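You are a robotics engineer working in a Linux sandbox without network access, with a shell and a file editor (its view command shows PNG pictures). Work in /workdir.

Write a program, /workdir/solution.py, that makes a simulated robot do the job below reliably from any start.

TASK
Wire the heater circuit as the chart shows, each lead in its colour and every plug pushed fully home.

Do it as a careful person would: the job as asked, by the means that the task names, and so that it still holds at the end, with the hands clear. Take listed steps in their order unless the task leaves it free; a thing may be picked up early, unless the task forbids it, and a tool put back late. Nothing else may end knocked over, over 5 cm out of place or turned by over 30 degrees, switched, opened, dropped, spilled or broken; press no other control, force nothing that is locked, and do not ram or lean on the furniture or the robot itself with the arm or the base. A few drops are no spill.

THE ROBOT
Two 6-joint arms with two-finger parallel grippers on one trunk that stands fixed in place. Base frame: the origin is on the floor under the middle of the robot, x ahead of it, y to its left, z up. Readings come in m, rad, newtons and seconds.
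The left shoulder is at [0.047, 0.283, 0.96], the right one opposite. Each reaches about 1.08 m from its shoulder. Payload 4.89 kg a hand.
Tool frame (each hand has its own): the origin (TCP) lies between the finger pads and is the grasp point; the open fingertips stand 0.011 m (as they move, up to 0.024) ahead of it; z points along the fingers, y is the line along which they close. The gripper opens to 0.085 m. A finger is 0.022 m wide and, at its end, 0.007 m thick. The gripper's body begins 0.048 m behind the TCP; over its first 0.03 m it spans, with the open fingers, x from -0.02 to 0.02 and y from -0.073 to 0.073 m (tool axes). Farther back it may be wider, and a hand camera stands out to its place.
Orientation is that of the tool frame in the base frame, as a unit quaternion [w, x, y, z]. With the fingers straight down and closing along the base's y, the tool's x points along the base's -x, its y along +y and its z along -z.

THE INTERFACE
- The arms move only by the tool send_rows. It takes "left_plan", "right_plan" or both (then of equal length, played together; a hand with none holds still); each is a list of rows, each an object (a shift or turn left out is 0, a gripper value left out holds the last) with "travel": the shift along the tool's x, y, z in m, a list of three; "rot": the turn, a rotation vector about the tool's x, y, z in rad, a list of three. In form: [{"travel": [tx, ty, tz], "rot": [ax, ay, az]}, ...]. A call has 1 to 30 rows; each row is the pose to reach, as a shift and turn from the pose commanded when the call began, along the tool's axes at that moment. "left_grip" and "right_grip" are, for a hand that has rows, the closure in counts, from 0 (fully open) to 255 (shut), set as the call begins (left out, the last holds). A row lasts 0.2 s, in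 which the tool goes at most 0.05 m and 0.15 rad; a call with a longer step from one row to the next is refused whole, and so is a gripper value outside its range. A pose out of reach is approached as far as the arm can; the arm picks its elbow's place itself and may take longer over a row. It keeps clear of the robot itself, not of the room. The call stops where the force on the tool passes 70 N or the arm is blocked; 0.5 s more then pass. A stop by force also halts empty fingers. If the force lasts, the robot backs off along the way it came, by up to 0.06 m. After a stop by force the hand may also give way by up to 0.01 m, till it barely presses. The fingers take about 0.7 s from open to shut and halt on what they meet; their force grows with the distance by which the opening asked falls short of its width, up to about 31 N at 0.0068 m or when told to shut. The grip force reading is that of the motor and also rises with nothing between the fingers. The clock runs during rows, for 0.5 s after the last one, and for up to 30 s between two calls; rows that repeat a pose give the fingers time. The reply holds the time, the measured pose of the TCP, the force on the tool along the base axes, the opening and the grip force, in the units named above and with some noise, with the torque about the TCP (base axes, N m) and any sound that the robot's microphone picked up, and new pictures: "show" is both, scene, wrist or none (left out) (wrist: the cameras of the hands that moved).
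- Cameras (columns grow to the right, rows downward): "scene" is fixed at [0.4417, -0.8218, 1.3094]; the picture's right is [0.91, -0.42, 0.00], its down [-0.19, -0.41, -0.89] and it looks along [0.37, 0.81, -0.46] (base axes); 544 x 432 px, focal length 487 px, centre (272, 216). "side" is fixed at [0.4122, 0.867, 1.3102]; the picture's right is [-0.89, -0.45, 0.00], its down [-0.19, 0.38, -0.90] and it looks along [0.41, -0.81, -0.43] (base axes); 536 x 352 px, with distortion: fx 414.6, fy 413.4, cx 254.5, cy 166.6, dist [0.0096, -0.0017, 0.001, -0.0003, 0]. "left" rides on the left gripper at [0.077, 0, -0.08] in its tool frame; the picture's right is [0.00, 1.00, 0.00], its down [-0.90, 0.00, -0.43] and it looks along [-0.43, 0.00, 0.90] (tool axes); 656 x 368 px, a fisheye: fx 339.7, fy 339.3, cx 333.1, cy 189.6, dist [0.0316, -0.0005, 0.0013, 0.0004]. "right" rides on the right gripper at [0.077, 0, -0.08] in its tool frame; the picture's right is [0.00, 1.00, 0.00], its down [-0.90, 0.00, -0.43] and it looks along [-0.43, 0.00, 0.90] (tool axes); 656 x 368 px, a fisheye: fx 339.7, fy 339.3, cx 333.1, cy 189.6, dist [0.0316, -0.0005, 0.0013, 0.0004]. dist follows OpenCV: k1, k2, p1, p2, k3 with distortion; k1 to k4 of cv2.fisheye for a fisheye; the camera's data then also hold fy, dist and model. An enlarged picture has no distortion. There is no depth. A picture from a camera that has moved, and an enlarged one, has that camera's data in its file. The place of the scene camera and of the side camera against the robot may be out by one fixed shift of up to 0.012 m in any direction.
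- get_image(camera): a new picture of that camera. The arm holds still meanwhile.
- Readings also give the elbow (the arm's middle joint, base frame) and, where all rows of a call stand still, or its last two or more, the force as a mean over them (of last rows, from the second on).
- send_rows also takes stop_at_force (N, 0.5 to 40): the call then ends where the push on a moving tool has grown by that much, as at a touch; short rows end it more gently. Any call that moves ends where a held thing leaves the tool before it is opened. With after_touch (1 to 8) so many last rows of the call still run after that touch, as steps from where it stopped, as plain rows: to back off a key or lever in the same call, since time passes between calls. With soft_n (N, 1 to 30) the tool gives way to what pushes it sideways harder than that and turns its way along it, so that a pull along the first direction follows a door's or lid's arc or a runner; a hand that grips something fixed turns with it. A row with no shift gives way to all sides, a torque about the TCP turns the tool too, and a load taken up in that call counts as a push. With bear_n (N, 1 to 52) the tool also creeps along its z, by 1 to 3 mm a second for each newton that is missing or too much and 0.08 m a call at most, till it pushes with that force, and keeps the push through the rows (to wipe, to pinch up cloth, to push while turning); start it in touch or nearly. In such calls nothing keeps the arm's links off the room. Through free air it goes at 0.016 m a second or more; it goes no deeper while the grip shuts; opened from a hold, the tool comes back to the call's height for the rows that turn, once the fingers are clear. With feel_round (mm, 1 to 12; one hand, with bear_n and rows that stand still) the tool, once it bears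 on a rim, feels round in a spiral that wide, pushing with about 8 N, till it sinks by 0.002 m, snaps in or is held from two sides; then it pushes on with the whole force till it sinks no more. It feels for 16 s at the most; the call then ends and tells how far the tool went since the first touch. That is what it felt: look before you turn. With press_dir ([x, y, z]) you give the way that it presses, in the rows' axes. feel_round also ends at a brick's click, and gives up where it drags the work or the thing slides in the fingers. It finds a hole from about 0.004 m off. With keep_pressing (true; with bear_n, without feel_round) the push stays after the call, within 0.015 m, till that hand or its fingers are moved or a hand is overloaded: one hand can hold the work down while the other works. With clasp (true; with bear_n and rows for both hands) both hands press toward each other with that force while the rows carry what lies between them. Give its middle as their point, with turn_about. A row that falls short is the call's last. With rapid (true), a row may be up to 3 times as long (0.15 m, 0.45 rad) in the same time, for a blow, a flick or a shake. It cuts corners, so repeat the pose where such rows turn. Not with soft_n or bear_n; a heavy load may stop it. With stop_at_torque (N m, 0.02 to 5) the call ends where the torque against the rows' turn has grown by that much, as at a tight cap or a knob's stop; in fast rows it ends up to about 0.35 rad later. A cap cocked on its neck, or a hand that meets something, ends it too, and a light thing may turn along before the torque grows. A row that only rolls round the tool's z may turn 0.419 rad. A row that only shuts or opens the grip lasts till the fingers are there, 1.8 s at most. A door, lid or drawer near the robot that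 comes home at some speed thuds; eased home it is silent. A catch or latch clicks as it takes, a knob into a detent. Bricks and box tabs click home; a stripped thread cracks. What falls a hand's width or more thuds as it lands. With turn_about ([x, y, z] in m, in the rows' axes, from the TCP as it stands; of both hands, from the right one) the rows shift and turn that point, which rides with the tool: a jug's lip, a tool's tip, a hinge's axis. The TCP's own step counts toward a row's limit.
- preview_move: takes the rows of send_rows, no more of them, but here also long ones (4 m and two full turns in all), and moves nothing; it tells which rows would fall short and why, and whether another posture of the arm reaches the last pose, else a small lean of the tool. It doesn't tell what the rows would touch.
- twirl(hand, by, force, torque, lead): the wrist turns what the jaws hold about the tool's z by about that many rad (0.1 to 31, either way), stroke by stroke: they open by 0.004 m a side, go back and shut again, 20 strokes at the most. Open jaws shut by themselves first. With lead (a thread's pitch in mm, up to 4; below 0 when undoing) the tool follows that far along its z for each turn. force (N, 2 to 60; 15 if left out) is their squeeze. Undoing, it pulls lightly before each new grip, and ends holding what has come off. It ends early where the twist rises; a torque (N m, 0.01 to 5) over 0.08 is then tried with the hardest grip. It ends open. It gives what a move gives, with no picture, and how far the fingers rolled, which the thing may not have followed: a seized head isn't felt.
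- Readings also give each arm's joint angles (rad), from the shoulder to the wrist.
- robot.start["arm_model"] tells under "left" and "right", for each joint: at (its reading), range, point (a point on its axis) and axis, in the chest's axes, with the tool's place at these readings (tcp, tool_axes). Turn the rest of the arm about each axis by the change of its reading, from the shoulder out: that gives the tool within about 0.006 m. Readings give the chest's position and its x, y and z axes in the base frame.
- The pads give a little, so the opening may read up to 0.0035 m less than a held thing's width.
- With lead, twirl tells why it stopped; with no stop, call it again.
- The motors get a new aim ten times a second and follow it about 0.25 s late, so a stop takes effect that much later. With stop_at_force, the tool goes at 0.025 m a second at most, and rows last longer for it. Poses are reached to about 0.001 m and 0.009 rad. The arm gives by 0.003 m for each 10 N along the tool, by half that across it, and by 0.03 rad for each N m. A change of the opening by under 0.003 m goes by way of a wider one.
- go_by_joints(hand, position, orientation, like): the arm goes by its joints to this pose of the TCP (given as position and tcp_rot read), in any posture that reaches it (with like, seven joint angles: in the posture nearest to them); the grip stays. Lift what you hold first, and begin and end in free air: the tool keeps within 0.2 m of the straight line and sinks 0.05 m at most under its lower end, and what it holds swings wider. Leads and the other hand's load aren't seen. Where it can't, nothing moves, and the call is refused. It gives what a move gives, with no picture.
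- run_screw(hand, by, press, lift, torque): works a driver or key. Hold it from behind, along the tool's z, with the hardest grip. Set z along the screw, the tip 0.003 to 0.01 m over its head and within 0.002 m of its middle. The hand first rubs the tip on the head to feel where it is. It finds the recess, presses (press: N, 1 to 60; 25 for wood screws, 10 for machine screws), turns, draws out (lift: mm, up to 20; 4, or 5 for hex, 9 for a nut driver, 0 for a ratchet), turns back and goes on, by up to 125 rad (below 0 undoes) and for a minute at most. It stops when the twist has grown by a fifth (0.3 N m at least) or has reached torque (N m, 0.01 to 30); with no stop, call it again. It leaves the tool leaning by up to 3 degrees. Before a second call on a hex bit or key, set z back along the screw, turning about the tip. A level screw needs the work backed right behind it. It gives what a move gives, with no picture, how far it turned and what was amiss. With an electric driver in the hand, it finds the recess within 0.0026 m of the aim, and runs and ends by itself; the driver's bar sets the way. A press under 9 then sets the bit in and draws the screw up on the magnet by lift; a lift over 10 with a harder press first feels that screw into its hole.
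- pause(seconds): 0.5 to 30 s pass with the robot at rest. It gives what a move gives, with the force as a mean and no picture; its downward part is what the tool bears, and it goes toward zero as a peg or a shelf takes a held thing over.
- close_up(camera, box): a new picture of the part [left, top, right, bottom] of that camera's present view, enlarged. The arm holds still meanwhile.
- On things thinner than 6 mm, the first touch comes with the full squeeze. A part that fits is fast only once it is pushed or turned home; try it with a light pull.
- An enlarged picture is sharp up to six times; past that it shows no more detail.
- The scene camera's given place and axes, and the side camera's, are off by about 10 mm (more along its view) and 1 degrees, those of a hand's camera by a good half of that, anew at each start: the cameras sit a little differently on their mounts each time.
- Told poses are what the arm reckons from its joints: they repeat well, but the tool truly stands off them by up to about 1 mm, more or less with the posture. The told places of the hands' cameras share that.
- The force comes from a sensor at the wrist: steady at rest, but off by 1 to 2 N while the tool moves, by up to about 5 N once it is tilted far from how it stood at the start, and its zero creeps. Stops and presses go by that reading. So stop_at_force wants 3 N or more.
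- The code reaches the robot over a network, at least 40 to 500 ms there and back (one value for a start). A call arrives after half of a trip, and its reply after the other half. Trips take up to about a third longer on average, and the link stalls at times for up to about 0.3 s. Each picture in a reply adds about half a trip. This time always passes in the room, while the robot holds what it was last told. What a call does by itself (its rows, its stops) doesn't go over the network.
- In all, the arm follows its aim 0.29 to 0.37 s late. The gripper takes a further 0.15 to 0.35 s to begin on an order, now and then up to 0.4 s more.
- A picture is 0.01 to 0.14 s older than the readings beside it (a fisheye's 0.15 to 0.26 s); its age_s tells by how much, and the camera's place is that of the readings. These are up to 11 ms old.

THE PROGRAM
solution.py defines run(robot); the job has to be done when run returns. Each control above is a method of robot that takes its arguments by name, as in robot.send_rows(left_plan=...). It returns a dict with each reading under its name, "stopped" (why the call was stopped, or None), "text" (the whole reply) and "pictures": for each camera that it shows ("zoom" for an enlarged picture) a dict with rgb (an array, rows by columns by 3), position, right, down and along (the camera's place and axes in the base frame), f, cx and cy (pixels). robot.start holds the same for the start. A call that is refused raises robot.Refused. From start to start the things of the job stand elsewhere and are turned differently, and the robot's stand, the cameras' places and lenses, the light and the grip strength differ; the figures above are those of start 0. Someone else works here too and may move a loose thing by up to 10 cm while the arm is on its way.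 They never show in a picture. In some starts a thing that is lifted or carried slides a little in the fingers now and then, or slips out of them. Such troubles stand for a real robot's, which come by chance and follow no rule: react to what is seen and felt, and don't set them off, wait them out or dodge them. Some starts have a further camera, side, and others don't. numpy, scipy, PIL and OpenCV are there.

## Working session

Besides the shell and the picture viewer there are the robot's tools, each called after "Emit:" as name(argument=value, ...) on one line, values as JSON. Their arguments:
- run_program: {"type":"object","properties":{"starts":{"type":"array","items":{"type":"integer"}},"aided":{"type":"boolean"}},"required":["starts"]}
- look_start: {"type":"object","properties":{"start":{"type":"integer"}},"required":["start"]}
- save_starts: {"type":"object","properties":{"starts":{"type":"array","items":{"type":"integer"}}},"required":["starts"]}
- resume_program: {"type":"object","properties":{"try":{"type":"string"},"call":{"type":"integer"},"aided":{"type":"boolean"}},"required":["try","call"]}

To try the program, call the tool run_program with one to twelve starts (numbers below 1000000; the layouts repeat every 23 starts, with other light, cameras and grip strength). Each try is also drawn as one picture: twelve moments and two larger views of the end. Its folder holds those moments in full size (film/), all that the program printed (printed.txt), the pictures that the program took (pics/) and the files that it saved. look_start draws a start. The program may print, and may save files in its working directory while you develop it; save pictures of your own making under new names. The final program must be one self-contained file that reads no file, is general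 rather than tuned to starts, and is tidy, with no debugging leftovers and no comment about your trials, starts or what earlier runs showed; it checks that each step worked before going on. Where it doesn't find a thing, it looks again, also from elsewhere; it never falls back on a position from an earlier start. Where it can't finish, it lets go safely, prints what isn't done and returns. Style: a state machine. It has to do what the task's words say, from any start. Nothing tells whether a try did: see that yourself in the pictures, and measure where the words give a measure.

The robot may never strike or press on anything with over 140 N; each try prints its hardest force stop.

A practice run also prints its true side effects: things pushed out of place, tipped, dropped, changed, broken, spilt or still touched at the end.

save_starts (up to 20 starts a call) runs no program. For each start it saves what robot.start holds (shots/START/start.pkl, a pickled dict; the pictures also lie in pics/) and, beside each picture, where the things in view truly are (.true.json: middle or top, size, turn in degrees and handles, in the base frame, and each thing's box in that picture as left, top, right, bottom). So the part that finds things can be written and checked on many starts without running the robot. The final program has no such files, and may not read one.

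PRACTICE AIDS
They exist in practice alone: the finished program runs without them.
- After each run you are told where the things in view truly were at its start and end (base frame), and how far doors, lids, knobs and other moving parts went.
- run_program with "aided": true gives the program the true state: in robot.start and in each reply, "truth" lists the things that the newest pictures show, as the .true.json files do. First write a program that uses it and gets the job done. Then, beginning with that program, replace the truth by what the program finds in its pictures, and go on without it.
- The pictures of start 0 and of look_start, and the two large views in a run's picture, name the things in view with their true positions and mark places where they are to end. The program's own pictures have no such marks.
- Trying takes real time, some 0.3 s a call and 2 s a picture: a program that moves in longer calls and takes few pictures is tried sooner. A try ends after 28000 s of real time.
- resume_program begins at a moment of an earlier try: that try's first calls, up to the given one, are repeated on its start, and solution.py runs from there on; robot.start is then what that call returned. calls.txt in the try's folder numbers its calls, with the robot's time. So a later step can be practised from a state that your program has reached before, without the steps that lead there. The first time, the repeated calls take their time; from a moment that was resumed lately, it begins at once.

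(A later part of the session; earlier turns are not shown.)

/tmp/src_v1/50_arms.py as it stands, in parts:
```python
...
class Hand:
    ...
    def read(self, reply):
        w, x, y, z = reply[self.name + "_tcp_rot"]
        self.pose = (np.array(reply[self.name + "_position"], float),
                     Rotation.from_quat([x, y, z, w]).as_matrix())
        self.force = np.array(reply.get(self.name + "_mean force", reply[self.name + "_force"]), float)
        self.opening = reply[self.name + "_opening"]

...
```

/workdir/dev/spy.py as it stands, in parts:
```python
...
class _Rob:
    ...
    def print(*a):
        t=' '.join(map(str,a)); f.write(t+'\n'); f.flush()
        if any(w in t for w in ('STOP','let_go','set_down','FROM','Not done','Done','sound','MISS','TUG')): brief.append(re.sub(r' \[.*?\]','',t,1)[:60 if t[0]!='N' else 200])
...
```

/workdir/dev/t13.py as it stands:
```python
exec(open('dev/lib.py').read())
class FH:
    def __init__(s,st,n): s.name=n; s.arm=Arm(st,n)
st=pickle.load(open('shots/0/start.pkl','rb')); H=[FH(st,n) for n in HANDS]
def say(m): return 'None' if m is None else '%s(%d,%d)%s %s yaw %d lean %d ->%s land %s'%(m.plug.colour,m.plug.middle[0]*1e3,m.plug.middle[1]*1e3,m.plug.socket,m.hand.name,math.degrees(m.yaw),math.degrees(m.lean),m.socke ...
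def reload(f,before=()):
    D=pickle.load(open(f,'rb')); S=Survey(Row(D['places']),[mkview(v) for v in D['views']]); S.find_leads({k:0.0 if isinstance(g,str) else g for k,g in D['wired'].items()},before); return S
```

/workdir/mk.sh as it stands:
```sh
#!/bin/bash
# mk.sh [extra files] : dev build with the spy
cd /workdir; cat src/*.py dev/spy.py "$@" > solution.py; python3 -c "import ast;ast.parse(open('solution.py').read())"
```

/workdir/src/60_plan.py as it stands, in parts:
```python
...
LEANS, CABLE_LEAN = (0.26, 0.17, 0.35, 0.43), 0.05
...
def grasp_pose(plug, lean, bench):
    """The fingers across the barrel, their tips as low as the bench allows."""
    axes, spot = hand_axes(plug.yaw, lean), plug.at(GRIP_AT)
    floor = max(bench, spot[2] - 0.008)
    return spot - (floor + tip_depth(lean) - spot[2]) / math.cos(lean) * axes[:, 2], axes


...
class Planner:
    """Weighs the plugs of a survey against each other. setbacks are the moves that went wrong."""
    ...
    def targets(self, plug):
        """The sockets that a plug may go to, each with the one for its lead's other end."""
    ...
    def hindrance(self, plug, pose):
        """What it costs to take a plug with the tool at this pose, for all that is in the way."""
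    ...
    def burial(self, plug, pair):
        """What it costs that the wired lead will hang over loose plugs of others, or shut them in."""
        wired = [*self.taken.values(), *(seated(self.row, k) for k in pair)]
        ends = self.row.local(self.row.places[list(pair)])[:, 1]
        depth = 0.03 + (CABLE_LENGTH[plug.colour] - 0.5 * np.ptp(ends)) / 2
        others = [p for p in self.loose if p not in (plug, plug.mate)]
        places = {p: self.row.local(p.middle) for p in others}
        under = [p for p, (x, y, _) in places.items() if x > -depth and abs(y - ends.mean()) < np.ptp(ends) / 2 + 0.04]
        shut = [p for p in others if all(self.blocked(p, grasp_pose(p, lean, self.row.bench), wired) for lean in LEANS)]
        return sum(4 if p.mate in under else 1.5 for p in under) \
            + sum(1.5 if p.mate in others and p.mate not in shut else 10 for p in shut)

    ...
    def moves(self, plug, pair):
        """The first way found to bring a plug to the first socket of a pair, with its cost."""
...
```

```bash
cd /workdir && cat >> dev/t13.py <<'E'
def explain(Pl):
    for p in Pl.plugs:
        hs=['%.0f'%Pl.hindrance(p,grasp_pose(p,l,Pl.row.bench)) for l in LEANS]
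        for pair in Pl.targets(p):
            c,m=Pl.moves(p,pair); print('  ',p.colour,np.round(p.middle[:2]*1e3),p.socket,'score %.2f'%p.score,pair,'hind',hs,'burial %.1f'%Pl.burial(p,pair),'extra %.1f'%c,say(m))
E
cat > /tmp/v5.py <<'E'
exec(open('dev/t13.py').read())
for f in ['runs/015_start17/d%03d_survey.pkl'%n for n in (53,149)]+['runs/015_start0/d265_survey.pkl']:
    S=reload(f); Pl=Planner(S,H,[]); print(f); explain(Pl)
E
python3 /tmp/v5.py
```

```text
runs/015_start17/d053_survey.pkl
   red [712. 239.] None score 0.83 (1, 2) hind ['4', '4', '4', '4'] burial 6.0 extra 7.5 red(711,238)None left yaw -22 lean 24 ->1 land [770. -20.]
   red [712. 239.] None score 0.83 (2, 1) hind ['4', '4', '4', '4'] burial 6.0 extra 8.0 red(711,238)None left yaw -22 lean 14 ->2 land [772. 185.]
   red [751. 342.] None score 0.83 (1, 2) hind ['0', '0', '0', '0'] burial 6.0 extra 2.0 red(750,342)None left yaw -22 lean 14 ->1 land None
   red [751. 342.] None score 0.83 (2, 1) hind ['0', '0', '0', '0'] burial 6.0 extra 3.6 red(750,342)None left yaw -22 lean 14 ->2 land [772. 185.]
   red [858. 244.] None score 0.79 (3, 4) hind ['0', '0', '0', '0'] burial 1.5 extra 10.9 red(858,243)None left yaw 0 lean 14 ->3 land None
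   red [858. 244.] None score 0.79 (4, 3) hind ['0', '0', '0', '0'] burial 1.5 extra 3.3 red(858,243)None left yaw 0 lean 14 ->4 land [711. 120.]
   red [865. 136.] None score 0.73 (3, 4) hind ['0', 'inf', '0', '0'] burial 1.5 extra 3.8 red(865,135)None right yaw 7 lean 24 ->3 land [ 709. -195.]
   red [865. 136.] None score 0.73 (4, 3) hind ['0', 'inf', '0', '0'] burial 1.5 extra 3.3 red(865,135)None left yaw 7 lean 14 ->4 land [711. 120.]
   black [837.  78.] None score 0.82 (0, 5) hind ['0', '0', '0', '0'] burial 4.5 extra 10.0 black(836,77)None left yaw 7 lean 14 ->0 land None
   black [837.  78.] None score 0.82 (5, 0) hind ['0', '0', '0', '0'] burial 4.5 extra 3.4 black(836,77)None left yaw 7 lean 20 ->5 land [711.  96.]
   black [ 854. -150.] None score 0.60 (0, 5) hind ['0', '0', '0', '0'] burial 4.5 extra 10.5 black(853,-150)None left yaw 7 lean 20 ->0 land None
   black [ 854. -150.] None score 0.60 (5, 0) hind ['0', '0', '0', '0'] burial 4.5 extra 4.1 black(853,-150)None right yaw 7 lean 24 ->5 land [711.  16.]
   yellow [ 945. -529.] None score 0.76 (6, 8) hind ['0', '0', '0', '0'] burial 6.0 extra 3.4 yellow(945,-528)None right yaw -7 lean 14 ->6 land [ 708. -379.]
   yellow [ 945. -529.] None score 0.76 (8, 6) hind ['0', '0', '0', '0'] burial 6.0 extra 3.3 yellow(945,-528)None right yaw -7 lean 14 ->8 land [770. -84.]
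   yellow [ 968. -421.] None score 0.67 (6, 8) hind ['inf', 'inf', 'inf', 'inf'] burial 6.0 extra inf None
   yellow [ 968. -421.] None score 0.67 (8, 6) hind ['inf', 'inf', 'inf', 'inf'] burial 6.0 extra inf None
   blue [ 860. -358.] None score 0.77 (7, 9) hind ['0', 'inf', '0', '0'] burial 1.5 extra 3.0 blue(860,-358)None right yaw 0 lean 14 ->7 land [ 768. -359.]
   blue [ 860. -358.] None score 0.77 (9, 7) hind ['0', 'inf', '0', '0'] burial 1.5 extra 3.2 blue(860,-358)None right yaw 0 lean 14 ->9 land [ 709. -204.]
   blue [ 863. -248.] None score 0.70 (7, 9) hind ['0', 'inf', '0', '0'] burial 1.5 extra 3.0 blue(862,-248)None right yaw 0 lean 14 ->7 land [ 768. -359.]
   blue [ 863. -248.] None score 0.70 (9, 7) hind ['0', 'inf', '0', '0'] burial 1.5 extra 3.2 blue(862,-248)None right yaw 0 lean 14 ->9 land [ 709. -204.]
runs/015_start17/d149_survey.pkl
   red [714. 239.] None score 0.81 (1, 2) hind ['0', '0', '0', '0'] burial 3.0 extra 4.5 red(713,238)None left yaw -22 lean 14 ->1 land [712. 280.]
   red [714. 239.] None score 0.81 (2, 1) hind ['0', '0', '0', '0'] burial 3.0 extra 3.0 red(713,238)None left yaw -22 lean 14 ->2 land [712. 205.]
   red [751. 342.] None score 0.80 (1, 2) hind ['0', '0', '0', '0'] burial 3.0 extra 0.0 red(750,342)None left yaw -22 lean 14 ->1 land None
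   red [751. 342.] None score 0.80 (2, 1) hind ['0', '0', '0', '0'] burial 3.0 extra 3.0 red(750,342)None left yaw -22 lean 14 ->2 land [712. 205.]
   black [837.  78.] None score 0.80 (0, 5) hind ['0', '0', '0', '0'] burial 1.5 extra 4.4 black(836,77)None left yaw 0 lean 20 ->0 land [731.  35.]
   black [837.  78.] None score 0.80 (5, 0) hind ['0', '0', '0', '0'] burial 1.5 extra 3.3 black(836,77)None left yaw 0 lean 20 ->5 land [731. 116.]
   black [ 856. -150.] None score 0.64 (0, 5) hind ['0', '0', '0', '0'] burial 1.5 extra 9.5 black(855,-150)None left yaw 7 lean 20 ->0 land None
   black [ 856. -150.] None score 0.64 (5, 0) hind ['0', '0', '0', '0'] burial 1.5 extra 9.3 black(855,-150)None right yaw 7 lean 14 ->5 land None
   yellow [ 945. -529.] None score 0.76 (6, 8) hind ['0', '0', '0', '0'] burial 3.0 extra 3.0 yellow(945,-528)None right yaw -7 lean 14 ->6 land [ 708. -319.]
   yellow [ 945. -529.] None score 0.76 (8, 6) hind ['0', '0', '0', '0'] burial 3.0 extra 3.4 yellow(945,-528)None right yaw -7 lean 14 ->8 land [ 709. -184.]
   yellow [ 968. -421.] None score 0.75 (6, 8) hind ['inf', 'inf', 'inf', 'inf'] burial 3.0 extra inf None
   yellow [ 968. -421.] None score 0.75 (8, 6) hind ['inf', 'inf', 'inf', 'inf'] burial 3.0 extra inf None
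runs/015_start0/d265_survey.pkl
   red [878. -30.] 4 score 1.00 (3, 4) hind ['0', 'inf', '0', '0'] burial 0.0 extra 4.9 red(878,-30)4 right yaw 0 lean 14 ->3 land [750. -46.]
   red [878. -30.] 4 score 1.00 (4, 3) hind ['0', 'inf', '0', '0'] burial 0.0 extra 3.3 red(878,-30)4 left yaw 0 lean 14 ->4 land [708. 169.]
   red [751.  97.] None score 0.67 (3, 4) hind ['15', '15', '15', '16'] burial 0.0 extra inf None
```

```bash
cd /workdir && sed -i 's/+ sum(1.5 if p.mate in others and p.mate not in shut else 10 for p in shut)/+ sum(3 if p.mate in others and p.mate not in shut else 15 for p in shut)/' src/60_plan.py
python3 mkres.py 015_start17 235 look_round
```

```text
/workdir/runs/015_start17/state235.pkl {7: 'blue', 9: 'blue', 4: 'red', 3: 'red', 1: 'red', 2: 'red', 8: 'yellow', 6: 'yellow'}
```

Emit:
resume_program(try="015_start17", call=235)

```text
start 17: the program ran to its end; ended at 568 s after 153 calls; force stops 0; side effects: none; picture: runs/017_start17/film.png
truly, at the start (base frame, m): red lead middle [0.647, 0.323, 0.742]; red plug middle [0.747, 0.344, 0.746], turned -110.0 degrees; red plug middle [0.709, 0.241, 0.746], turned -110.0 degrees; red lead middle [0.772, 0.186, 0.743]; red plug middle [0.856, 0.245, 0.746], turned -87.0 degrees; red plug middle [0.862, 0.136, 0.746], turned -87.0 degrees; black lead middle [0.745, -0.045, 0.742]; black plug middle [0.835, 0.079, 0.746], turned -85.0 degrees; black plug middle [0.856, -0.15, 0.746], turned -85.0 degrees; yellow lead middle [0.867, -0.458, 0.743]; yellow plug middle [0.964, -0.42, 0.746], turned -101.0 degrees; yellow plug middle [0.943, -0.528, 0.746], turned -101.0 degrees; blue lead middle [0.773, -0.3, 0.743]; blue plug middle [0.862, -0.247, 0.746], turned -91.0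 degrees; blue plug middle [0.859, -0.357, 0.746], turned -91.0 degrees
truly, at the end (base frame, m): red lead middle [0.838, 0.055, 0.782]; red plug middle [0.88, 0.12, 0.785], turned -90.0 degrees; red plug middle [0.88, 0.045, 0.785], turned 90.0 degrees; red lead middle [0.796, -0.037, 0.763]; red plug middle [0.88, 0.005, 0.785], turned -90.0 degrees; red plug middle [0.88, -0.08, 0.785], turned -90.0 degrees; black lead middle [0.789, 0.024, 0.769]; black plug middle [0.88, -0.12, 0.785], turned -90.0 degrees; black plug middle [0.88, 0.16, 0.785], turned 90.0 degrees; yellow lead middle [0.796, -0.222, 0.77]; yellow plug middle [0.88, -0.16, 0.785], turned -90.0 degrees; yellow plug middle [0.88, -0.285, 0.785], turned -90.0 degrees; blue lead middle [0.796, -0.262, 0.768]; blue plug middle [0.88, -0.2, 0.785], turned -90.0 degrees; blue plug middle [0.88, -0.325, 0.785], turned -90.0 degrees
2 #344 approach red (878,44) FROM 2 gap 2.1 left yaw 0 lean 14; Done: all ten plugs are home. 398
```

```bash
cd /workdir && grep -v -e "   socket" -e "] choose" -e "] release" -e "] grasp" -e "] look_round" runs/017_start17/log.txt | cut -c1-200
```

```text
#246 [16s/349s] inspect 
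   fit yellow seat 6 [8.4, -0.1, 0.0] yaw 0.9 pitch 0.1 score 0.55
   wired 1:0.0 2:0.0 3:0.0 4:0.0 7:0.0 8:0.0 9:0.0 loose bla(836,75,0|0.60>y-150) bla(843,-150,172|0.55>y75) yel(713,-127,75|0.70>8)
#248 [22s/353s] approach yellow (713,-127) right yaw 75 lean 24 -> 6 land None
   fit yellow plug  [0.9, 1.0, -0.1] yaw 3.4 pitch -0.3 score 1.59
#255 [34s/365s] carry z -0.2 open 11.5
#256 [42s/370s] align 
   fit yellow held  [2.2, 0.2, -0.8] yaw -0.6 pitch 2.2 score 0.44
   fit yellow slid  [7.5, 0.2, -3.4] yaw -0.5 pitch 5.2 score 0.47
#257 [46s/370s] insert 
   push 5.0 tip [4.8, -0.5, -1.4] F 0.9 [0.3, -0.2] 0.0115
   push 11.0 tip [10.0, -0.3, -1.4] F 3.5 [0.9, -0.1] 0.0115
   push 24.0 tip [20.2, -0.3, -1.6] F 12.5 [-0.3, 0.8] 0.0115
   push 26.3 tip [20.4, -0.2, -2.0] F 18.1 [-1.2, 1.5] 0.0115
#273 [74s/390s] inspect 
   fit yellow seat 6 [0.1, 0.2, 0.0] yaw 0.2 pitch 0.2 score 1.49
   wired 1:0.0 2:0.0 3:0.0 4:0.0 6:-0.1 7:0.0 8:0.0 9:0.0 loose bla(838,75,0|0.61>y-156) bla(869,-156,0|0.48>y75)
#275 [80s/394s] approach black (838,75) left yaw 0 lean 24 -> 5 land [731, 116]
   fit black plug  [-2.9, 2.0, 0.0] yaw 5.7 pitch 1.3 score 1.56
#281 [98s/407s] carry z 1.0 open 11.5
#283 [117s/417s] align 
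   fit black held  [-1.3, -1.3, -0.0] yaw -0.2 pitch -0.2 score 0.51
   fit black slid  [1.4, -0.9, -1.4] yaw 0.0 pitch 0.4 score 0.53
#284 [121s/417s] insert 
   push 5.0 tip [4.5, -0.5, 1.2] F 2.1 [1.1, 1.8] 0.0115
   push 11.0 tip [9.9, -0.4, 1.2] F 2.5 [1.5, 1.9] 0.0115
   push 24.3 tip [16.9, -0.8, 0.6] F 20.7 [6.2, 4.7] 0.0115
#299 [149s/437s] inspect 
   fit black seat 5 [0.2, -0.0, -0.0] yaw 0.7 pitch -0.5 score 1.33
   wired 1:0.0 2:0.0 3:0.0 4:0.0 5:-0.2 6:-0.1 7:0.0 8:0.0 9:0.0 loose bla(786,22,0|0.58>5)
#301 [154s/441s] approach black (786,22) left yaw 0 lean 14 -> 0 land None
   fit black plug  [0.4, 0.2, 0.2] yaw 5.1 pitch 1.5 score 1.55
#307 [169s/453s] carry z 0.1 open 11.5
#308 [177s/457s] align 
   fit black held  [1.1, -1.0, 0.1] yaw 0.2 pitch -1.5 score 0.58
   fit black slid  [1.1, -1.0, 0.2] yaw 0.3 pitch -1.7 score 0.58
#309 [181s/457s] insert 
   push 5.0 tip [4.5, -0.1, 0.2] F 0.8 [-0.6, -1.2] 0.0115
   push 11.0 tip [9.8, -0.1, 0.2] F 2.3 [-1.6, -2.7] 0.0115
   push 24.4 tip [18.6, -0.4, 0.2] F 17.0 [1.1, -0.3] 0.0115
#324 [211s/476s] inspect 
   fit black seat 0 [0.2, 0.0, -0.0] yaw 0.3 pitch -0.6 score 1.52
   fit red seat 1 [-0.0, 0.1, 0.0] yaw 0.6 pitch -0.2 score 1.43
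   fit red seat 2 [-2.1, -0.1, -0.0] yaw 0.7 pitch 1.4 score 1.41
   fit red seat 3 [-0.2, 0.1, 0.0] yaw 0.4 pitch 0.3 score 1.51
   fit red seat 4 [0.1, 0.0, 0.0] yaw 0.5 pitch -0.3 score 1.41
   fit black seat 5 [0.2, 0.0, -0.0] yaw 0.4 pitch -0.4 score 1.35
   fit yellow seat 6 [0.1, 0.1, -0.0] yaw 0.3 pitch -0.3 score 1.49
   fit blue seat 7 [0.0, -0.0, 0.0] yaw 0.2 pitch 0.5 score 1.47
   fit yellow seat 8 [0.1, 0.1, -0.0] yaw 0.3 pitch -0.8 score 1.58
   fit blue seat 9 [0.1, -0.1, 0.0] yaw -0.2 pitch -0.4 score 1.53
   wired 0:-0.2 1:0.0 2:2.1 3:0.2 4:-0.1 5:-0.2 6:-0.1 7:-0.0 8:-0.1 9:-0.1 loose 
#344 [254s/503s] approach red (878,44) FROM 2 gap 2.1 left yaw 0 lean 14 -> 2 land None
   fit red plug  [0.4, -0.2, 0.3] yaw 0.6 pitch 2.6 score 1.44
#350 [269s/515s] carry z 37.4 open 11.5
#351 [277s/518s] align 
   fit red held  [-0.8, -1.4, -0.0] yaw -0.2 pitch -2.0 score 0.49
   fit red slid  [-1.1, -1.4, 0.2] yaw -0.2 pitch -2.2 score 0.49
#352 [280s/518s] insert 
   push 5.0 tip [5.1, -0.1, 0.8] F 1.8 [-1.5, 0.9] 0.0115
   push 11.0 tip [10.8, -0.1, 0.9] F 2.8 [-1.3, 2.5] 0.0115
   push 24.2 tip [18.6, -0.3, 1.1] F 19.8 [1.6, 4.8] 0.0115
#367 [337s/537s] inspect 
   fit black seat 0 [0.3, -0.0, -0.1] yaw 0.4 pitch -0.6 score 1.51
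   fit red seat 1 [-0.1, 0.1, 0.0] yaw 0.5 pitch -0.2 score 1.41
   fit red seat 2 [-0.1, 0.1, 0.0] yaw 0.0 pitch 1.6 score 1.34
   fit red seat 3 [-0.1, 0.1, 0.0] yaw 0.4 pitch 0.3 score 1.51
   fit red seat 4 [0.0, 0.0, 0.0] yaw 0.4 pitch -0.3 score 1.40
   fit black seat 5 [-0.1, 0.0, -0.0] yaw 0.5 pitch 2.0 score 1.35
   fit yellow seat 6 [0.1, 0.1, 0.0] yaw 0.1 pitch -0.1 score 1.48
   fit blue seat 7 [0.1, -0.1, -0.0] yaw 0.1 pitch 0.3 score 1.47
   fit yellow seat 8 [0.1, 0.1, 0.0] yaw 0.3 pitch -0.4 score 1.58
   fit blue seat 9 [0.1, -0.0, 0.0] yaw -0.1 pitch -0.2 score 1.53
   wired 0:-0.3 1:0.1 2:0.1 3:0.1 4:-0.0 5:0.1 6:-0.1 7:-0.1 8:-0.1 9:-0.1 loose 
#387 [394s/564s] finish 
Done: all ten plugs are home.
```

```bash
cd /workdir && ./mk.sh
```

```text
(no output)
```

Emit:
run_program(starts=[24,25,27,28,29,30,31,32,33,34,35,36])

```text
start 24: the program ran to its end; ended at 556 s after 356 calls; force stops 0; side effects: none; picture: runs/018_start24/film.png
truly, at the start (base frame, m): red lead middle [0.746, 0.455, 0.743]; red plug middle [0.843, 0.488, 0.746], turned -103.0 degrees; red plug middle [0.818, 0.381, 0.746], turned -103.0 degrees; red lead middle [0.765, 0.196, 0.743]; red plug middle [0.862, 0.233, 0.746], turned -102.0 degrees; red plug middle [0.84, 0.125, 0.746], turned -102.0 degrees; black lead middle [0.698, -0.039, 0.743]; black plug middle [0.814, 0.074, 0.746], turned -91.0 degrees; black plug middle [0.778, -0.173, 0.746], turned -99.0 degrees; yellow lead middle [0.735, -0.379, 0.743]; yellow plug middle [0.811, -0.309, 0.746], turned -80.0 degrees; yellow plug middle [0.831, -0.418, 0.746], turned -80.0 degrees; blue lead middle [0.695, -0.086, 0.744]; blue plug middle [0.763, -0.015, 0.746], turned -76.0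 degrees; blue plug middle [0.795, -0.103, 0.746], turned -69.0 degrees
truly, at the end (base frame, m): red lead middle [0.795, 0.184, 0.781]; red plug middle [0.88, 0.145, 0.785], turned 90.0 degrees; red plug middle [0.88, 0.22, 0.785], turned -90.0 degrees; red lead middle [0.792, 0.061, 0.775]; red plug middle [0.88, 0.105, 0.785], turned -90.0 degrees; red plug middle [0.88, 0.02, 0.785], turned -90.0 degrees; black lead middle [0.792, 0.126, 0.765]; black plug middle [0.88, -0.02, 0.785], turned -90.0 degrees; black plug middle [0.88, 0.26, 0.785], turned 90.0 degrees; yellow lead middle [0.797, -0.122, 0.78]; yellow plug middle [0.88, -0.185, 0.785], turned -90.0 degrees; yellow plug middle [0.88, -0.06, 0.785], turned 90.0 degrees; blue lead middle [0.802, -0.159, 0.773]; blue plug middle [0.88, -0.225, 0.785], turned -90.0 degrees; blue plug middle [0.88, -0.1, 0.785], turned -90.0 degrees
4    #246 STOP stopped in row 21 (right hand): the force on th; #246 let_go z 0.6 open 11.9; Done: all ten plugs are home. 1300

start 25: the program ran to its end; ended at 2763 s after 1585 calls; force stops 0; side effects: none; picture: runs/018_start25/film.png
truly, at the start (base frame, m): red lead middle [0.771, 0.439, 0.743]; red plug middle [0.874, 0.438, 0.746], turned -123.0 degrees; red plug middle [0.815, 0.345, 0.746], turned -123.0 degrees; red lead middle [0.695, 0.059, 0.743]; red plug middle [0.741, 0.147, 0.746], turned -60.0 degrees; red plug middle [0.801, 0.057, 0.746], turned -62.0 degrees; black lead middle [0.68, 0.007, 0.743]; black plug middle [0.797, 0.104, 0.746], turned -99.0 degrees; black plug middle [0.764, -0.124, 0.746], turned -101.0 degrees; yellow lead middle [0.628, -0.291, 0.743]; yellow plug middle [0.705, -0.229, 0.746],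 turned -84.0 degrees; yellow plug middle [0.724, -0.322, 0.746], turned -76.0 degrees; blue lead middle [0.72, -0.219, 0.743]; blue plug middle [0.805, -0.162, 0.746], turned -88.0 degrees; blue plug middle [0.81, -0.272, 0.746], turned -89.0 degrees
truly, at the end (base frame, m): red lead middle [0.737, 0.082, 0.782]; red plug middle [0.694, 0.074, 0.746], turned 136.0 degrees; red plug middle [0.83, 0.17, 0.785], turned -90.0 degrees; red lead middle [0.746, 0.013, 0.771]; red plug middle [0.83, -0.03, 0.785], turned 90.0 degrees; red plug middle [0.83, 0.055, 0.785], turned -90.0 degrees; black lead middle [0.743, 0.084, 0.789]; black plug middle [0.83, -0.07, 0.785], turned -90.0 degrees; black plug middle [0.83, 0.21, 0.785], turned 90.0 degrees; yellow lead middle [0.746, -0.173, 0.771]; yellow plug middle [0.83, -0.11, 0.785], turned -90.0 degrees; yellow plug middle [0.83, -0.235, 0.785], turned -90.0 degrees; blue lead middle [0.747, -0.212, 0.767]; blue plug middle [0.83, -0.15, 0.785], turned -90.0 degrees; blue plug middle [0.83, -0.275, 0.785], turned -90.0 degrees
101 #1542 approach red (830,168) FROM 1 gap -0.2 left yaw 0 lean; #1569 approach red (830,168) FROM 1 gap -0.1 left yaw 0 lean; Not done (too many attempts failed): the red lead from supply + to ammeter + 6021

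start 27: the program ran to its end; ended at 679 s after 394 calls; force stops 0; side effects: none; picture: runs/018_start27/film.png
truly, at the start (base frame, m): red lead middle [0.773, 0.439, 0.743]; red plug middle [0.87, 0.472, 0.746], turned -104.0 degrees; red plug middle [0.844, 0.365, 0.746], turned -104.0 degrees; red lead middle [0.728, 0.117, 0.743]; red plug middle [0.777, 0.208, 0.746], turned -61.0 degrees; red plug middle [0.832, 0.112, 0.746], turned -61.0 degrees; black lead middle [0.644, -0.081, 0.739]; black plug middle [0.707, 0.057, 0.746], turned -71.0 degrees; black plug middle [0.776, -0.16, 0.746], turned -72.0 degrees; yellow lead middle [0.825, -0.315, 0.743]; yellow plug middle [0.928, -0.309, 0.746], turned -119.0 degrees; yellow plug middle [0.875, -0.406, 0.746], turned -119.0 degrees; blue lead middle [0.672, -0.138, 0.743]; blue plug middle [0.768, -0.1, 0.746], turned -100.0 degrees; blue plug middle [0.748, -0.208, 0.746], turned -101.0 degrees
truly, at the end (base frame, m): red lead middle [0.794, 0.184, 0.776]; red plug middle [0.88, 0.145, 0.785], turned 90.0 degrees; red plug middle [0.88, 0.22, 0.785], turned -90.0 degrees; red lead middle [0.817, 0.033, 0.779]; red plug middle [0.88, 0.02, 0.785], turned -90.0 degrees; red plug middle [0.88, 0.105, 0.785], turned -90.0 degrees; black lead middle [0.794, 0.118, 0.763]; black plug middle [0.88, 0.26, 0.785], turned -90.0 degrees; black plug middle [0.88, -0.02, 0.785], turned -90.0 degrees; yellow lead middle [0.798, -0.123, 0.766]; yellow plug middle [0.88, -0.06, 0.785], turned -90.0 degrees; yellow plug middle [0.88, -0.185, 0.785], turned -90.0 degrees; blue lead middle [0.843, -0.132, 0.814]; blue plug middle [0.88, -0.1, 0.785], turned 90.0 degrees; blue plug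 middle [0.88, -0.225, 0.785], turned -90.0 degrees
3 #255 approach blue (880,-100) FROM 7 gap 1.0 right yaw 0 lea; #350 approach blue (880,-225) FROM 9 gap 0.8 right yaw 0 lea; Done: all ten plugs are home. 1483

start 28: the program ran to its end; ended at 1071 s after 572 calls; force stops 3, the hardest at 97 N; side effects: none; picture: runs/018_start28/film.png
truly, at the start (base frame, m): red lead middle [0.556, 0.343, 0.734]; red plug middle [0.639, 0.401, 0.746], turned -88.0 degrees; red plug middle [0.644, 0.291, 0.746], turned -87.0 degrees; red lead middle [0.716, 0.082, 0.743]; red plug middle [0.796, 0.147, 0.746], turned -83.0 degrees; red plug middle [0.809, 0.038, 0.746], turned -83.0 degrees; black lead middle [0.676, -0.082, 0.743]; black plug middle [0.808, -0.005, 0.746], turned -109.0 degrees; black plug middle [0.737, -0.227, 0.746], turned -111.0 degrees; yellow lead middle [0.728, -0.451, 0.743]; yellow plug middle [0.769, -0.356, 0.746], turned -55.0 degrees; yellow plug middle [0.832, -0.447, 0.746], turned -55.0 degrees; blue lead middle [0.712, -0.236, 0.743]; blue plug middle [0.775, -0.155, 0.746], turned -70.0 degrees; blue plug middle [0.814, -0.258, 0.746], turned -69.0 degrees
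truly, at the end (base frame, m): red lead middle [0.79, 0.105, 0.784]; red plug middle [0.83, 0.17, 0.785], turned -90.0 degrees; red plug middle [0.83, 0.095, 0.785], turned 90.0 degrees; red lead middle [0.748, 0.028, 0.769]; red plug middle [0.83, 0.055, 0.785], turned 93.0 degrees; red plug middle [0.83, -0.03, 0.785], turned -90.0 degrees; black lead middle [0.803, 0.043, 0.789]; black plug middle [0.83, -0.07, 0.785], turned -90.0 degrees; black plug middle [0.83, 0.21, 0.785], turned 90.0 degrees; yellow lead middle [0.762, -0.166, 0.784]; yellow plug middle [0.83, -0.11, 0.785], turned -90.0 degrees; yellow plug middle [0.83, -0.235, 0.785], turned -90.0 degrees; blue lead middle [0.746, -0.211, 0.768]; blue plug middle [0.83, -0.15, 0.785], turned -90.0 degrees; blue plug middle [0.83, -0.275, 0.785], turned -90.0 degrees
16 #412 approach red (829,-31) FROM 4 gap -0.1 left yaw 0 lean ; #500 approach black (829,208) FROM 0 gap -0.3 left yaw 0 lea; Done: all ten plugs are home. 2307

start 29: the program ran to its end; ended at 673 s after 396 calls; force stops 0; side effects: none; picture: runs/018_start29/film.png
truly, at the start (base frame, m): red lead middle [0.643, 0.423, 0.744]; red plug middle [0.678, 0.524, 0.746], turned -49.0 degrees; red plug middle [0.743, 0.434, 0.746], turned -49.0 degrees; red lead middle [0.659, 0.35, 0.743]; red plug middle [0.762, 0.359, 0.746], turned -117.0 degrees; red plug middle [0.712, 0.261, 0.746], turned -117.0 degrees; black lead middle [0.663, 0.032, 0.742]; black plug middle [0.801, 0.1, 0.746], turned -112.0 degrees; black plug middle [0.714, -0.113, 0.746], turned -112.0 degrees; yellow lead middle [0.754, -0.338, 0.743]; yellow plug middle [0.804, -0.247, 0.746], turned -61.0 degrees; yellow plug middle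 [0.857, -0.344, 0.746], turned -61.0 degrees; blue lead middle [0.691, -0.033, 0.743]; blue plug middle [0.755, 0.048, 0.746], turned -71.0 degrees; blue plug middle [0.792, -0.056, 0.746], turned -71.0 degrees
truly, at the end (base frame, m): red lead middle [0.784, 0.206, 0.783]; red plug middle [0.83, 0.27, 0.785], turned -90.0 degrees; red plug middle [0.83, 0.195, 0.785], turned 90.0 degrees; red lead middle [0.789, 0.083, 0.776]; red plug middle [0.83, 0.155, 0.785], turned -90.0 degrees; red plug middle [0.83, 0.07, 0.785], turned 90.0 degrees; black lead middle [0.745, 0.165, 0.764]; black plug middle [0.83, 0.31, 0.785], turned -90.0 degrees; black plug middle [0.83, 0.03, 0.785], turned -90.0 degrees; yellow lead middle [0.747, -0.076, 0.792]; yellow plug middle [0.83, -0.135, 0.785], turned -90.0 degrees; yellow plug middle [0.83, -0.01, 0.785], turned 90.0 degrees; blue lead middle [0.746, -0.119, 0.789]; blue plug middle [0.83, -0.175, 0.785], turned 90.0 degrees; blue plug middle [0.83, -0.05, 0.785], turned -90.0 degrees; dropper middle [0.7, -0.785, 0.785], turned -90.0 degrees
7 #307 approach black (678,-97) right yaw -21 lean 2 -> TUG [-; #313 let_go z 2.5 open 2.9; Done: all ten plugs are home. 1489

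start 30: the program ran to its end; ended at 486 s after 322 calls; force stops 0; side effects: none; picture: runs/018_start30/film.png
truly, at the start (base frame, m): red lead middle [0.625, 0.446, 0.743]; red plug middle [0.715, 0.495, 0.746], turned -94.0 degrees; red plug middle [0.708, 0.385, 0.746], turned -94.0 degrees; red lead middle [0.647, 0.278, 0.743]; red plug middle [0.74, 0.321, 0.746], turned -97.0 degrees; red plug middle [0.727, 0.212, 0.746], turned -97.0 degrees; black lead middle [0.691, -0.02, 0.742]; black plug middle [0.817, 0.069, 0.746], turned -103.0 degrees; black plug middle [0.764, -0.155, 0.746], turned -103.0 degrees; yellow lead middle [0.755, -0.378, 0.743]; yellow plug middle [0.802, -0.286, 0.746], turned -59.0 degrees; yellow plug middle [0.859, -0.381, 0.746], turned -59.0 degrees; blue lead middle [0.618, -0.046, 0.743]; blue plug middle [0.717, -0.02, 0.746], turned -107.0 degrees; blue plug middle [0.686, -0.122, 0.746], turned -105.0 degrees
truly, at the end (base frame, m): red lead middle [0.779, 0.157, 0.779]; red plug middle [0.83, 0.22, 0.785], turned -90.0 degrees; red plug middle [0.83, 0.145, 0.785], turned 90.0 degrees; red lead middle [0.744, 0.063, 0.77]; red plug middle [0.83, 0.105, 0.785], turned -90.0 degrees; red plug middle [0.83, 0.02, 0.785], turned -90.0 degrees; black lead middle [0.741, 0.123, 0.765]; black plug middle [0.83, -0.02, 0.785], turned -90.0 degrees; black plug middle [0.83, 0.26, 0.785], turned 90.0 degrees; yellow lead middle [0.746, -0.118, 0.788]; yellow plug middle [0.83, -0.185, 0.785], turned -90.0 degrees; yellow plug middle [0.83, -0.06, 0.785], turned 90.0 degrees; blue lead middle [0.763, -0.181, 0.768]; blue plug middle [0.83, -0.225, 0.785], turned -90.0 degrees; blue plug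 middle [0.83, -0.1, 0.785], turned -90.0 degrees
1 Done: all ten plugs are home. 1180

start 31: the program ran to its end; ended at 546 s after 340 calls; force stops 0; side effects: none; picture: runs/018_start31/film.png
truly, at the start (base frame, m): red lead middle [0.568, 0.391, 0.738]; red plug middle [0.639, 0.465, 0.746], turned -77.0 degrees; red plug middle [0.665, 0.358, 0.746], turned -77.0 degrees; red lead middle [0.712, 0.258, 0.743]; red plug middle [0.785, 0.331, 0.746], turned -77.0 degrees; red plug middle [0.809, 0.224, 0.746], turned -77.0 degrees; black lead middle [0.639, -0.115, 0.742]; black plug middle [0.668, 0.035, 0.746], turned -59.0 degrees; black plug middle [0.786, -0.162, 0.746], turned -59.0 degrees; yellow lead middle [0.641, -0.268, 0.743]; yellow plug middle [0.744, -0.277, 0.746], turned -127.0 degrees; yellow plug middle [0.678, -0.365, 0.746], turned -127.0 degrees; blue lead middle [0.635, -0.16, 0.744]; blue plug middle [0.72, -0.102, 0.746], turned -86.0 degrees; blue plug middle [0.725, -0.212, 0.746], turned -88.0 degrees
truly, at the end (base frame, m): red lead middle [0.786, 0.156, 0.782]; red plug middle [0.83, 0.22, 0.785], turned -90.0 degrees; red plug middle [0.83, 0.145, 0.785], turned 90.0 degrees; red lead middle [0.744, 0.062, 0.768]; red plug middle [0.83, 0.105, 0.785], turned -90.0 degrees; red plug middle [0.83, 0.02, 0.785], turned -90.0 degrees; black lead middle [0.745, 0.118, 0.762]; black plug middle [0.83, 0.26, 0.785], turned -90.0 degrees; black plug middle [0.83, -0.02, 0.785], turned -90.0 degrees; yellow lead middle [0.78, -0.098, 0.786]; yellow plug middle [0.83, -0.06, 0.785], turned -90.0 degrees; yellow plug middle [0.83, -0.185, 0.785], turned -91.0 degrees; blue lead middle [0.744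, -0.161, 0.778]; blue plug middle [0.83, -0.1, 0.785], turned -90.0 degrees; blue plug middle [0.83, -0.225, 0.785], turned -90.0 degrees
1 Done: all ten plugs are home. 1290

start 32: the program ran to its end; ended at 616 s after 376 calls; force stops 0; side effects: none; picture: runs/018_start32/film.png
truly, at the start (base frame, m): red lead middle [0.717, 0.315, 0.743]; red plug middle [0.813, 0.353, 0.746], turned -101.0 degrees; red plug middle [0.793, 0.245, 0.746], turned -100.0 degrees; red lead middle [0.617, 0.171, 0.744]; red plug middle [0.695, 0.239, 0.746], turned -80.0 degrees; red plug middle [0.712, 0.13, 0.746], turned -81.0 degrees; black lead middle [0.678, 0.112, 0.742]; black plug middle [0.799, 0.205, 0.746], turned -101.0 degrees; black plug middle [0.755, -0.021, 0.746], turned -101.0 degrees; yellow lead middle [0.744, -0.389, 0.743]; yellow plug middle [0.804, -0.305, 0.746], turned -67.0 degrees; yellow plug middle [0.846, -0.406, 0.746], turned -67.0 degrees; blue lead middle [0.658, -0.141, 0.743]; blue plug middle [0.744, -0.084, 0.746], turned -88.0 degrees; blue plug middle [0.747, -0.194, 0.746], turned -88.0 degrees
truly, at the end (base frame, m): red lead middle [0.75, 0.19, 0.772]; red plug middle [0.83, 0.145, 0.785], turned 90.0 degrees; red plug middle [0.83, 0.22, 0.785], turned -90.0 degrees; red lead middle [0.764, 0.037, 0.775]; red plug middle [0.83, 0.02, 0.785], turned -90.0 degrees; red plug middle [0.83, 0.105, 0.785], turned -90.0 degrees; black lead middle [0.745, 0.126, 0.76]; black plug middle [0.83, 0.26, 0.785], turned -90.0 degrees; black plug middle [0.83, -0.02, 0.785], turned -90.0 degrees; yellow lead middle [0.747, -0.125, 0.792]; yellow plug middle [0.83, -0.185, 0.785], turned -90.0 degrees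; yellow plug middle [0.83, -0.06, 0.785], turned 90.0 degrees; blue lead middle [0.744, -0.163, 0.775]; blue plug middle [0.83, -0.1, 0.785], turned -90.0 degrees; blue plug middle [0.83, -0.225, 0.785], turned -90.0 degrees
5 #189 let_go z -0.4 open 11.5; #254 approach red (831,219) FROM 1 gap -0.1 left yaw 0 lean ; Done: all ten plugs are home. 1444

start 33: the program ran to its end; ended at 616 s after 416 calls; force stops 0; side effects: none; picture: runs/018_start33/film.png
truly, at the start (base frame, m): red lead middle [0.76, 0.369, 0.743]; red plug middle [0.836, 0.439, 0.746], turned -80.0 degrees; red plug middle [0.855, 0.33, 0.746], turned -80.0 degrees; red lead middle [0.597, 0.11, 0.742]; red plug middle [0.693, 0.147, 0.746], turned -101.0 degrees; red plug middle [0.672, 0.039, 0.746], turned -101.0 degrees; black lead middle [0.688, 0.028, 0.742]; black plug middle [0.785, 0.16, 0.746], turned -86.0 degrees; black plug middle [0.801, -0.07, 0.746], turned -86.0 degrees; yellow lead middle [0.779, -0.456, 0.743]; yellow plug middle [0.849, -0.38, 0.746], turned -75.0 degrees; yellow plug middle [0.878, -0.486, 0.746], turned -75.0 degrees; blue lead middle [0.653, -0.211, 0.743]; blue plug middle [0.74, -0.156, 0.746], turned -90.0 degrees; blue plug middle [0.74, -0.266, 0.746], turned -90.0 degrees
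truly, at the end (base frame, m): red lead middle [0.745, 0.132, 0.767]; red plug middle [0.83, 0.17, 0.785], turned -90.0 degrees; red plug middle [0.83, 0.095, 0.785], turned -90.0 degrees; red lead middle [0.771, -0.017, 0.771]; red plug middle [0.83, -0.03, 0.785], turned -90.0 degrees; red plug middle [0.83, 0.055, 0.785], turned -90.0 degrees; black lead middle [0.741, 0.063, 0.761]; black plug middle [0.83, 0.21, 0.785], turned -90.0 degrees; black plug middle [0.83, -0.07, 0.785], turned -90.0 degrees; yellow lead middle [0.747, -0.175, 0.792]; yellow plug middle [0.83, -0.235, 0.785], turned -90.0 degrees; yellow plug middle [0.83, -0.11, 0.785], turned 90.0 degrees; blue lead middle [0.745, -0.213, 0.775]; blue plug middle [0.83, -0.15, 0.785], turned -90.0 degrees; blue plug middle [0.83, -0.275, 0.785], turned -90.0 degrees
8    #340 STOP stopped in row 21 (right hand): the force on th; #340 let_go z -0.0 open 12.0; Done: all ten plugs are home. 1446

start 34: the program ran to its end; ended at 613 s after 395 calls; force stops 0; side effects: none; picture: runs/018_start34/film.png
truly, at the start (base frame, m): red lead middle [0.821, 0.474, 0.743]; red plug middle [0.923, 0.485, 0.746], turned -116.0 degrees; red plug middle [0.875, 0.386, 0.746], turned -116.0 degrees; red lead middle [0.606, 0.293, 0.742]; red plug middle [0.709, 0.293, 0.746], turned -122.0 degrees; red plug middle [0.65, 0.2, 0.746], turned -122.0 degrees; black lead middle [0.665, -0.022, 0.742]; black plug middle [0.799, 0.05, 0.746], turned -109.0 degrees; black plug middle [0.721, -0.164, 0.746], turned -111.0 degrees; yellow lead middle [0.766, -0.313, 0.743]; yellow plug middle [0.869, -0.302, 0.746], turned -116.0 degrees; yellow plug middle [0.82, -0.401, 0.746], turned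 -116.0 degrees; blue lead middle [0.696, -0.03, 0.743]; blue plug middle [0.797, -0.03, 0.746], turned -122.0 degrees; blue plug middle [0.747, -0.116, 0.746], turned -116.0 degrees
truly, at the end (base frame, m): red lead middle [0.746, 0.182, 0.763]; red plug middle [0.83, 0.22, 0.785], turned -90.0 degrees; red plug middle [0.83, 0.145, 0.785], turned -90.0 degrees; red lead middle [0.767, 0.035, 0.77]; red plug middle [0.83, 0.02, 0.785], turned -91.0 degrees; red plug middle [0.83, 0.105, 0.785], turned -90.0 degrees; black lead middle [0.739, 0.117, 0.769]; black plug middle [0.83, -0.02, 0.785], turned 90.0 degrees; black plug middle [0.83, 0.26, 0.785], turned -90.0 degrees; yellow lead middle [0.744, -0.125, 0.774]; yellow plug middle [0.83, -0.06, 0.785], turned -90.0 degrees; yellow plug middle [0.83, -0.185, 0.785], turned -90.0 degrees; blue lead middle [0.747, -0.163, 0.774]; blue plug middle [0.83, -0.225, 0.785], turned 90.0 degrees; blue plug middle [0.83, -0.1, 0.785], turned -90.0 degrees
5 #289 let_go z 2.7 open 3.2; #325 approach black (830,258) FROM 0 gap -0.3 left yaw 0 lea; Done: all ten plugs are home. 1414

start 35: the program ran to its end; ended at 617 s after 354 calls; force stops 0; side effects: none; picture: runs/018_start35/film.png
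truly, at the start (base frame, m): red lead middle [0.634, 0.369, 0.743]; red plug middle [0.682, 0.46, 0.746], turned -60.0 degrees; red plug middle [0.737, 0.365, 0.746], turned -60.0 degrees; red lead middle [0.675, 0.248, 0.743]; red plug middle [0.76, 0.306, 0.746], turned -88.0 degrees; red plug middle [0.764, 0.196, 0.746], turned -88.0 degrees; black lead middle [0.675, 0.042, 0.743]; black plug middle [0.758, 0.159, 0.746], turned -85.0 degrees; black plug middle [0.797, -0.059, 0.746], turned -86.0 degrees; yellow lead middle [0.781, -0.362, 0.743]; yellow plug middle [0.867, -0.304, 0.746], turned -88.0 degrees; yellow plug middle [0.87, -0.414, 0.746], turned -88.0 degrees; blue lead middle [0.689, -0.035, 0.743]; blue plug middle [0.789, 0.002, 0.746], turned -99.0 degrees; blue plug middle [0.762, -0.104, 0.746], turned -101.0 degrees
truly, at the end (base frame, m): red lead middle [0.786, 0.206, 0.805]; red plug middle [0.858, 0.285, 0.861], turned -104.0 degrees; red plug middle [0.829, 0.145, 0.785], turned 90.0 degrees; red lead middle [0.757, 0.187, 0.76]; red plug middle [0.83, 0.22, 0.785], turned -90.0 degrees; red plug middle [0.856, 0.191, 0.746], turned -74.0 degrees; black lead middle [0.74, 0.126, 0.77]; black plug middle [0.829, 0.26, 0.785], turned -90.0 degrees; black plug middle [0.83, -0.02, 0.785], turned -90.0 degrees; yellow lead middle [0.745, -0.123, 0.772]; yellow plug middle [0.83, -0.06, 0.785], turned -90.0 degrees; yellow plug middle [0.83, -0.185, 0.785], turned -90.0 degrees; blue lead middle [0.768, -0.184, 0.781]; blue plug middle [0.83, -0.225, 0.785], turned 94.0 degrees; blue plug middle [0.83, -0.1, 0.785], turned -90.0 degrees
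6    #284 STOP stopped in row 22 (left hand): the held thing l; #284 let_go z 346.8 open 0.0; Not done (no plug can be taken): the red lead from ammeter - to heater + 1419

start 36: the program ran to its end; ended at 510 s after 347 calls; force stops 0; side effects: none; picture: runs/018_start36/film.png
truly, at the start (base frame, m): red lead middle [0.785, 0.348, 0.743]; red plug middle [0.865, 0.414, 0.746], turned -82.0 degrees; red plug middle [0.879, 0.305, 0.746], turned -82.0 degrees; red lead middle [0.716, 0.121, 0.743]; red plug middle [0.748, 0.219, 0.746], turned -50.0 degrees; red plug middle [0.818, 0.134, 0.746], turned -50.0 degrees; black lead middle [0.685, -0.078, 0.742]; black plug middle [0.746, 0.06, 0.746], turned -71.0 degrees; black plug middle [0.819, -0.158, 0.746], turned -71.0 degrees; yellow lead middle [0.818, -0.479, 0.743]; yellow plug middle [0.904, -0.422, 0.746], turned -88.0 degrees; yellow plug middle [0.907, -0.532, 0.746], turned -88.0 degrees; blue lead middle [0.667, -0.274, 0.743]; blue plug middle [0.728, -0.191, 0.746], turned -68.0 degrees; blue plug middle [0.769, -0.293, 0.746], turned -68.0 degrees
truly, at the end (base frame, m): red lead middle [0.794, 0.083, 0.784]; red plug middle [0.88, 0.045, 0.785], turned 90.0 degrees; red plug middle [0.88, 0.12, 0.785], turned -90.0 degrees; red lead middle [0.795, -0.037, 0.766]; red plug middle [0.88, 0.005, 0.785], turned -90.0 degrees; red plug middle [0.88, -0.08, 0.785], turned -90.0 degrees; black lead middle [0.791, 0.02, 0.769]; black plug middle [0.88, 0.159, 0.785], turned -90.0 degrees; black plug middle [0.88, -0.12, 0.785], turned -90.0 degrees; yellow lead middle [0.795, -0.223, 0.772]; yellow plug middle [0.88, -0.16, 0.785], turned -90.0 degrees;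 yellow plug middle [0.88, -0.285, 0.785], turned -90.0 degrees; blue lead middle [0.796, -0.262, 0.77]; blue plug middle [0.88, -0.2, 0.785], turned -90.0 degrees; blue plug middle [0.88, -0.325, 0.785], turned -90.0 degrees
4    #162 STOP stopped in row 19 (right hand): the force on th; #162 let_go z 1.3 open 11.6; Done: all ten plugs are home. 1234
```

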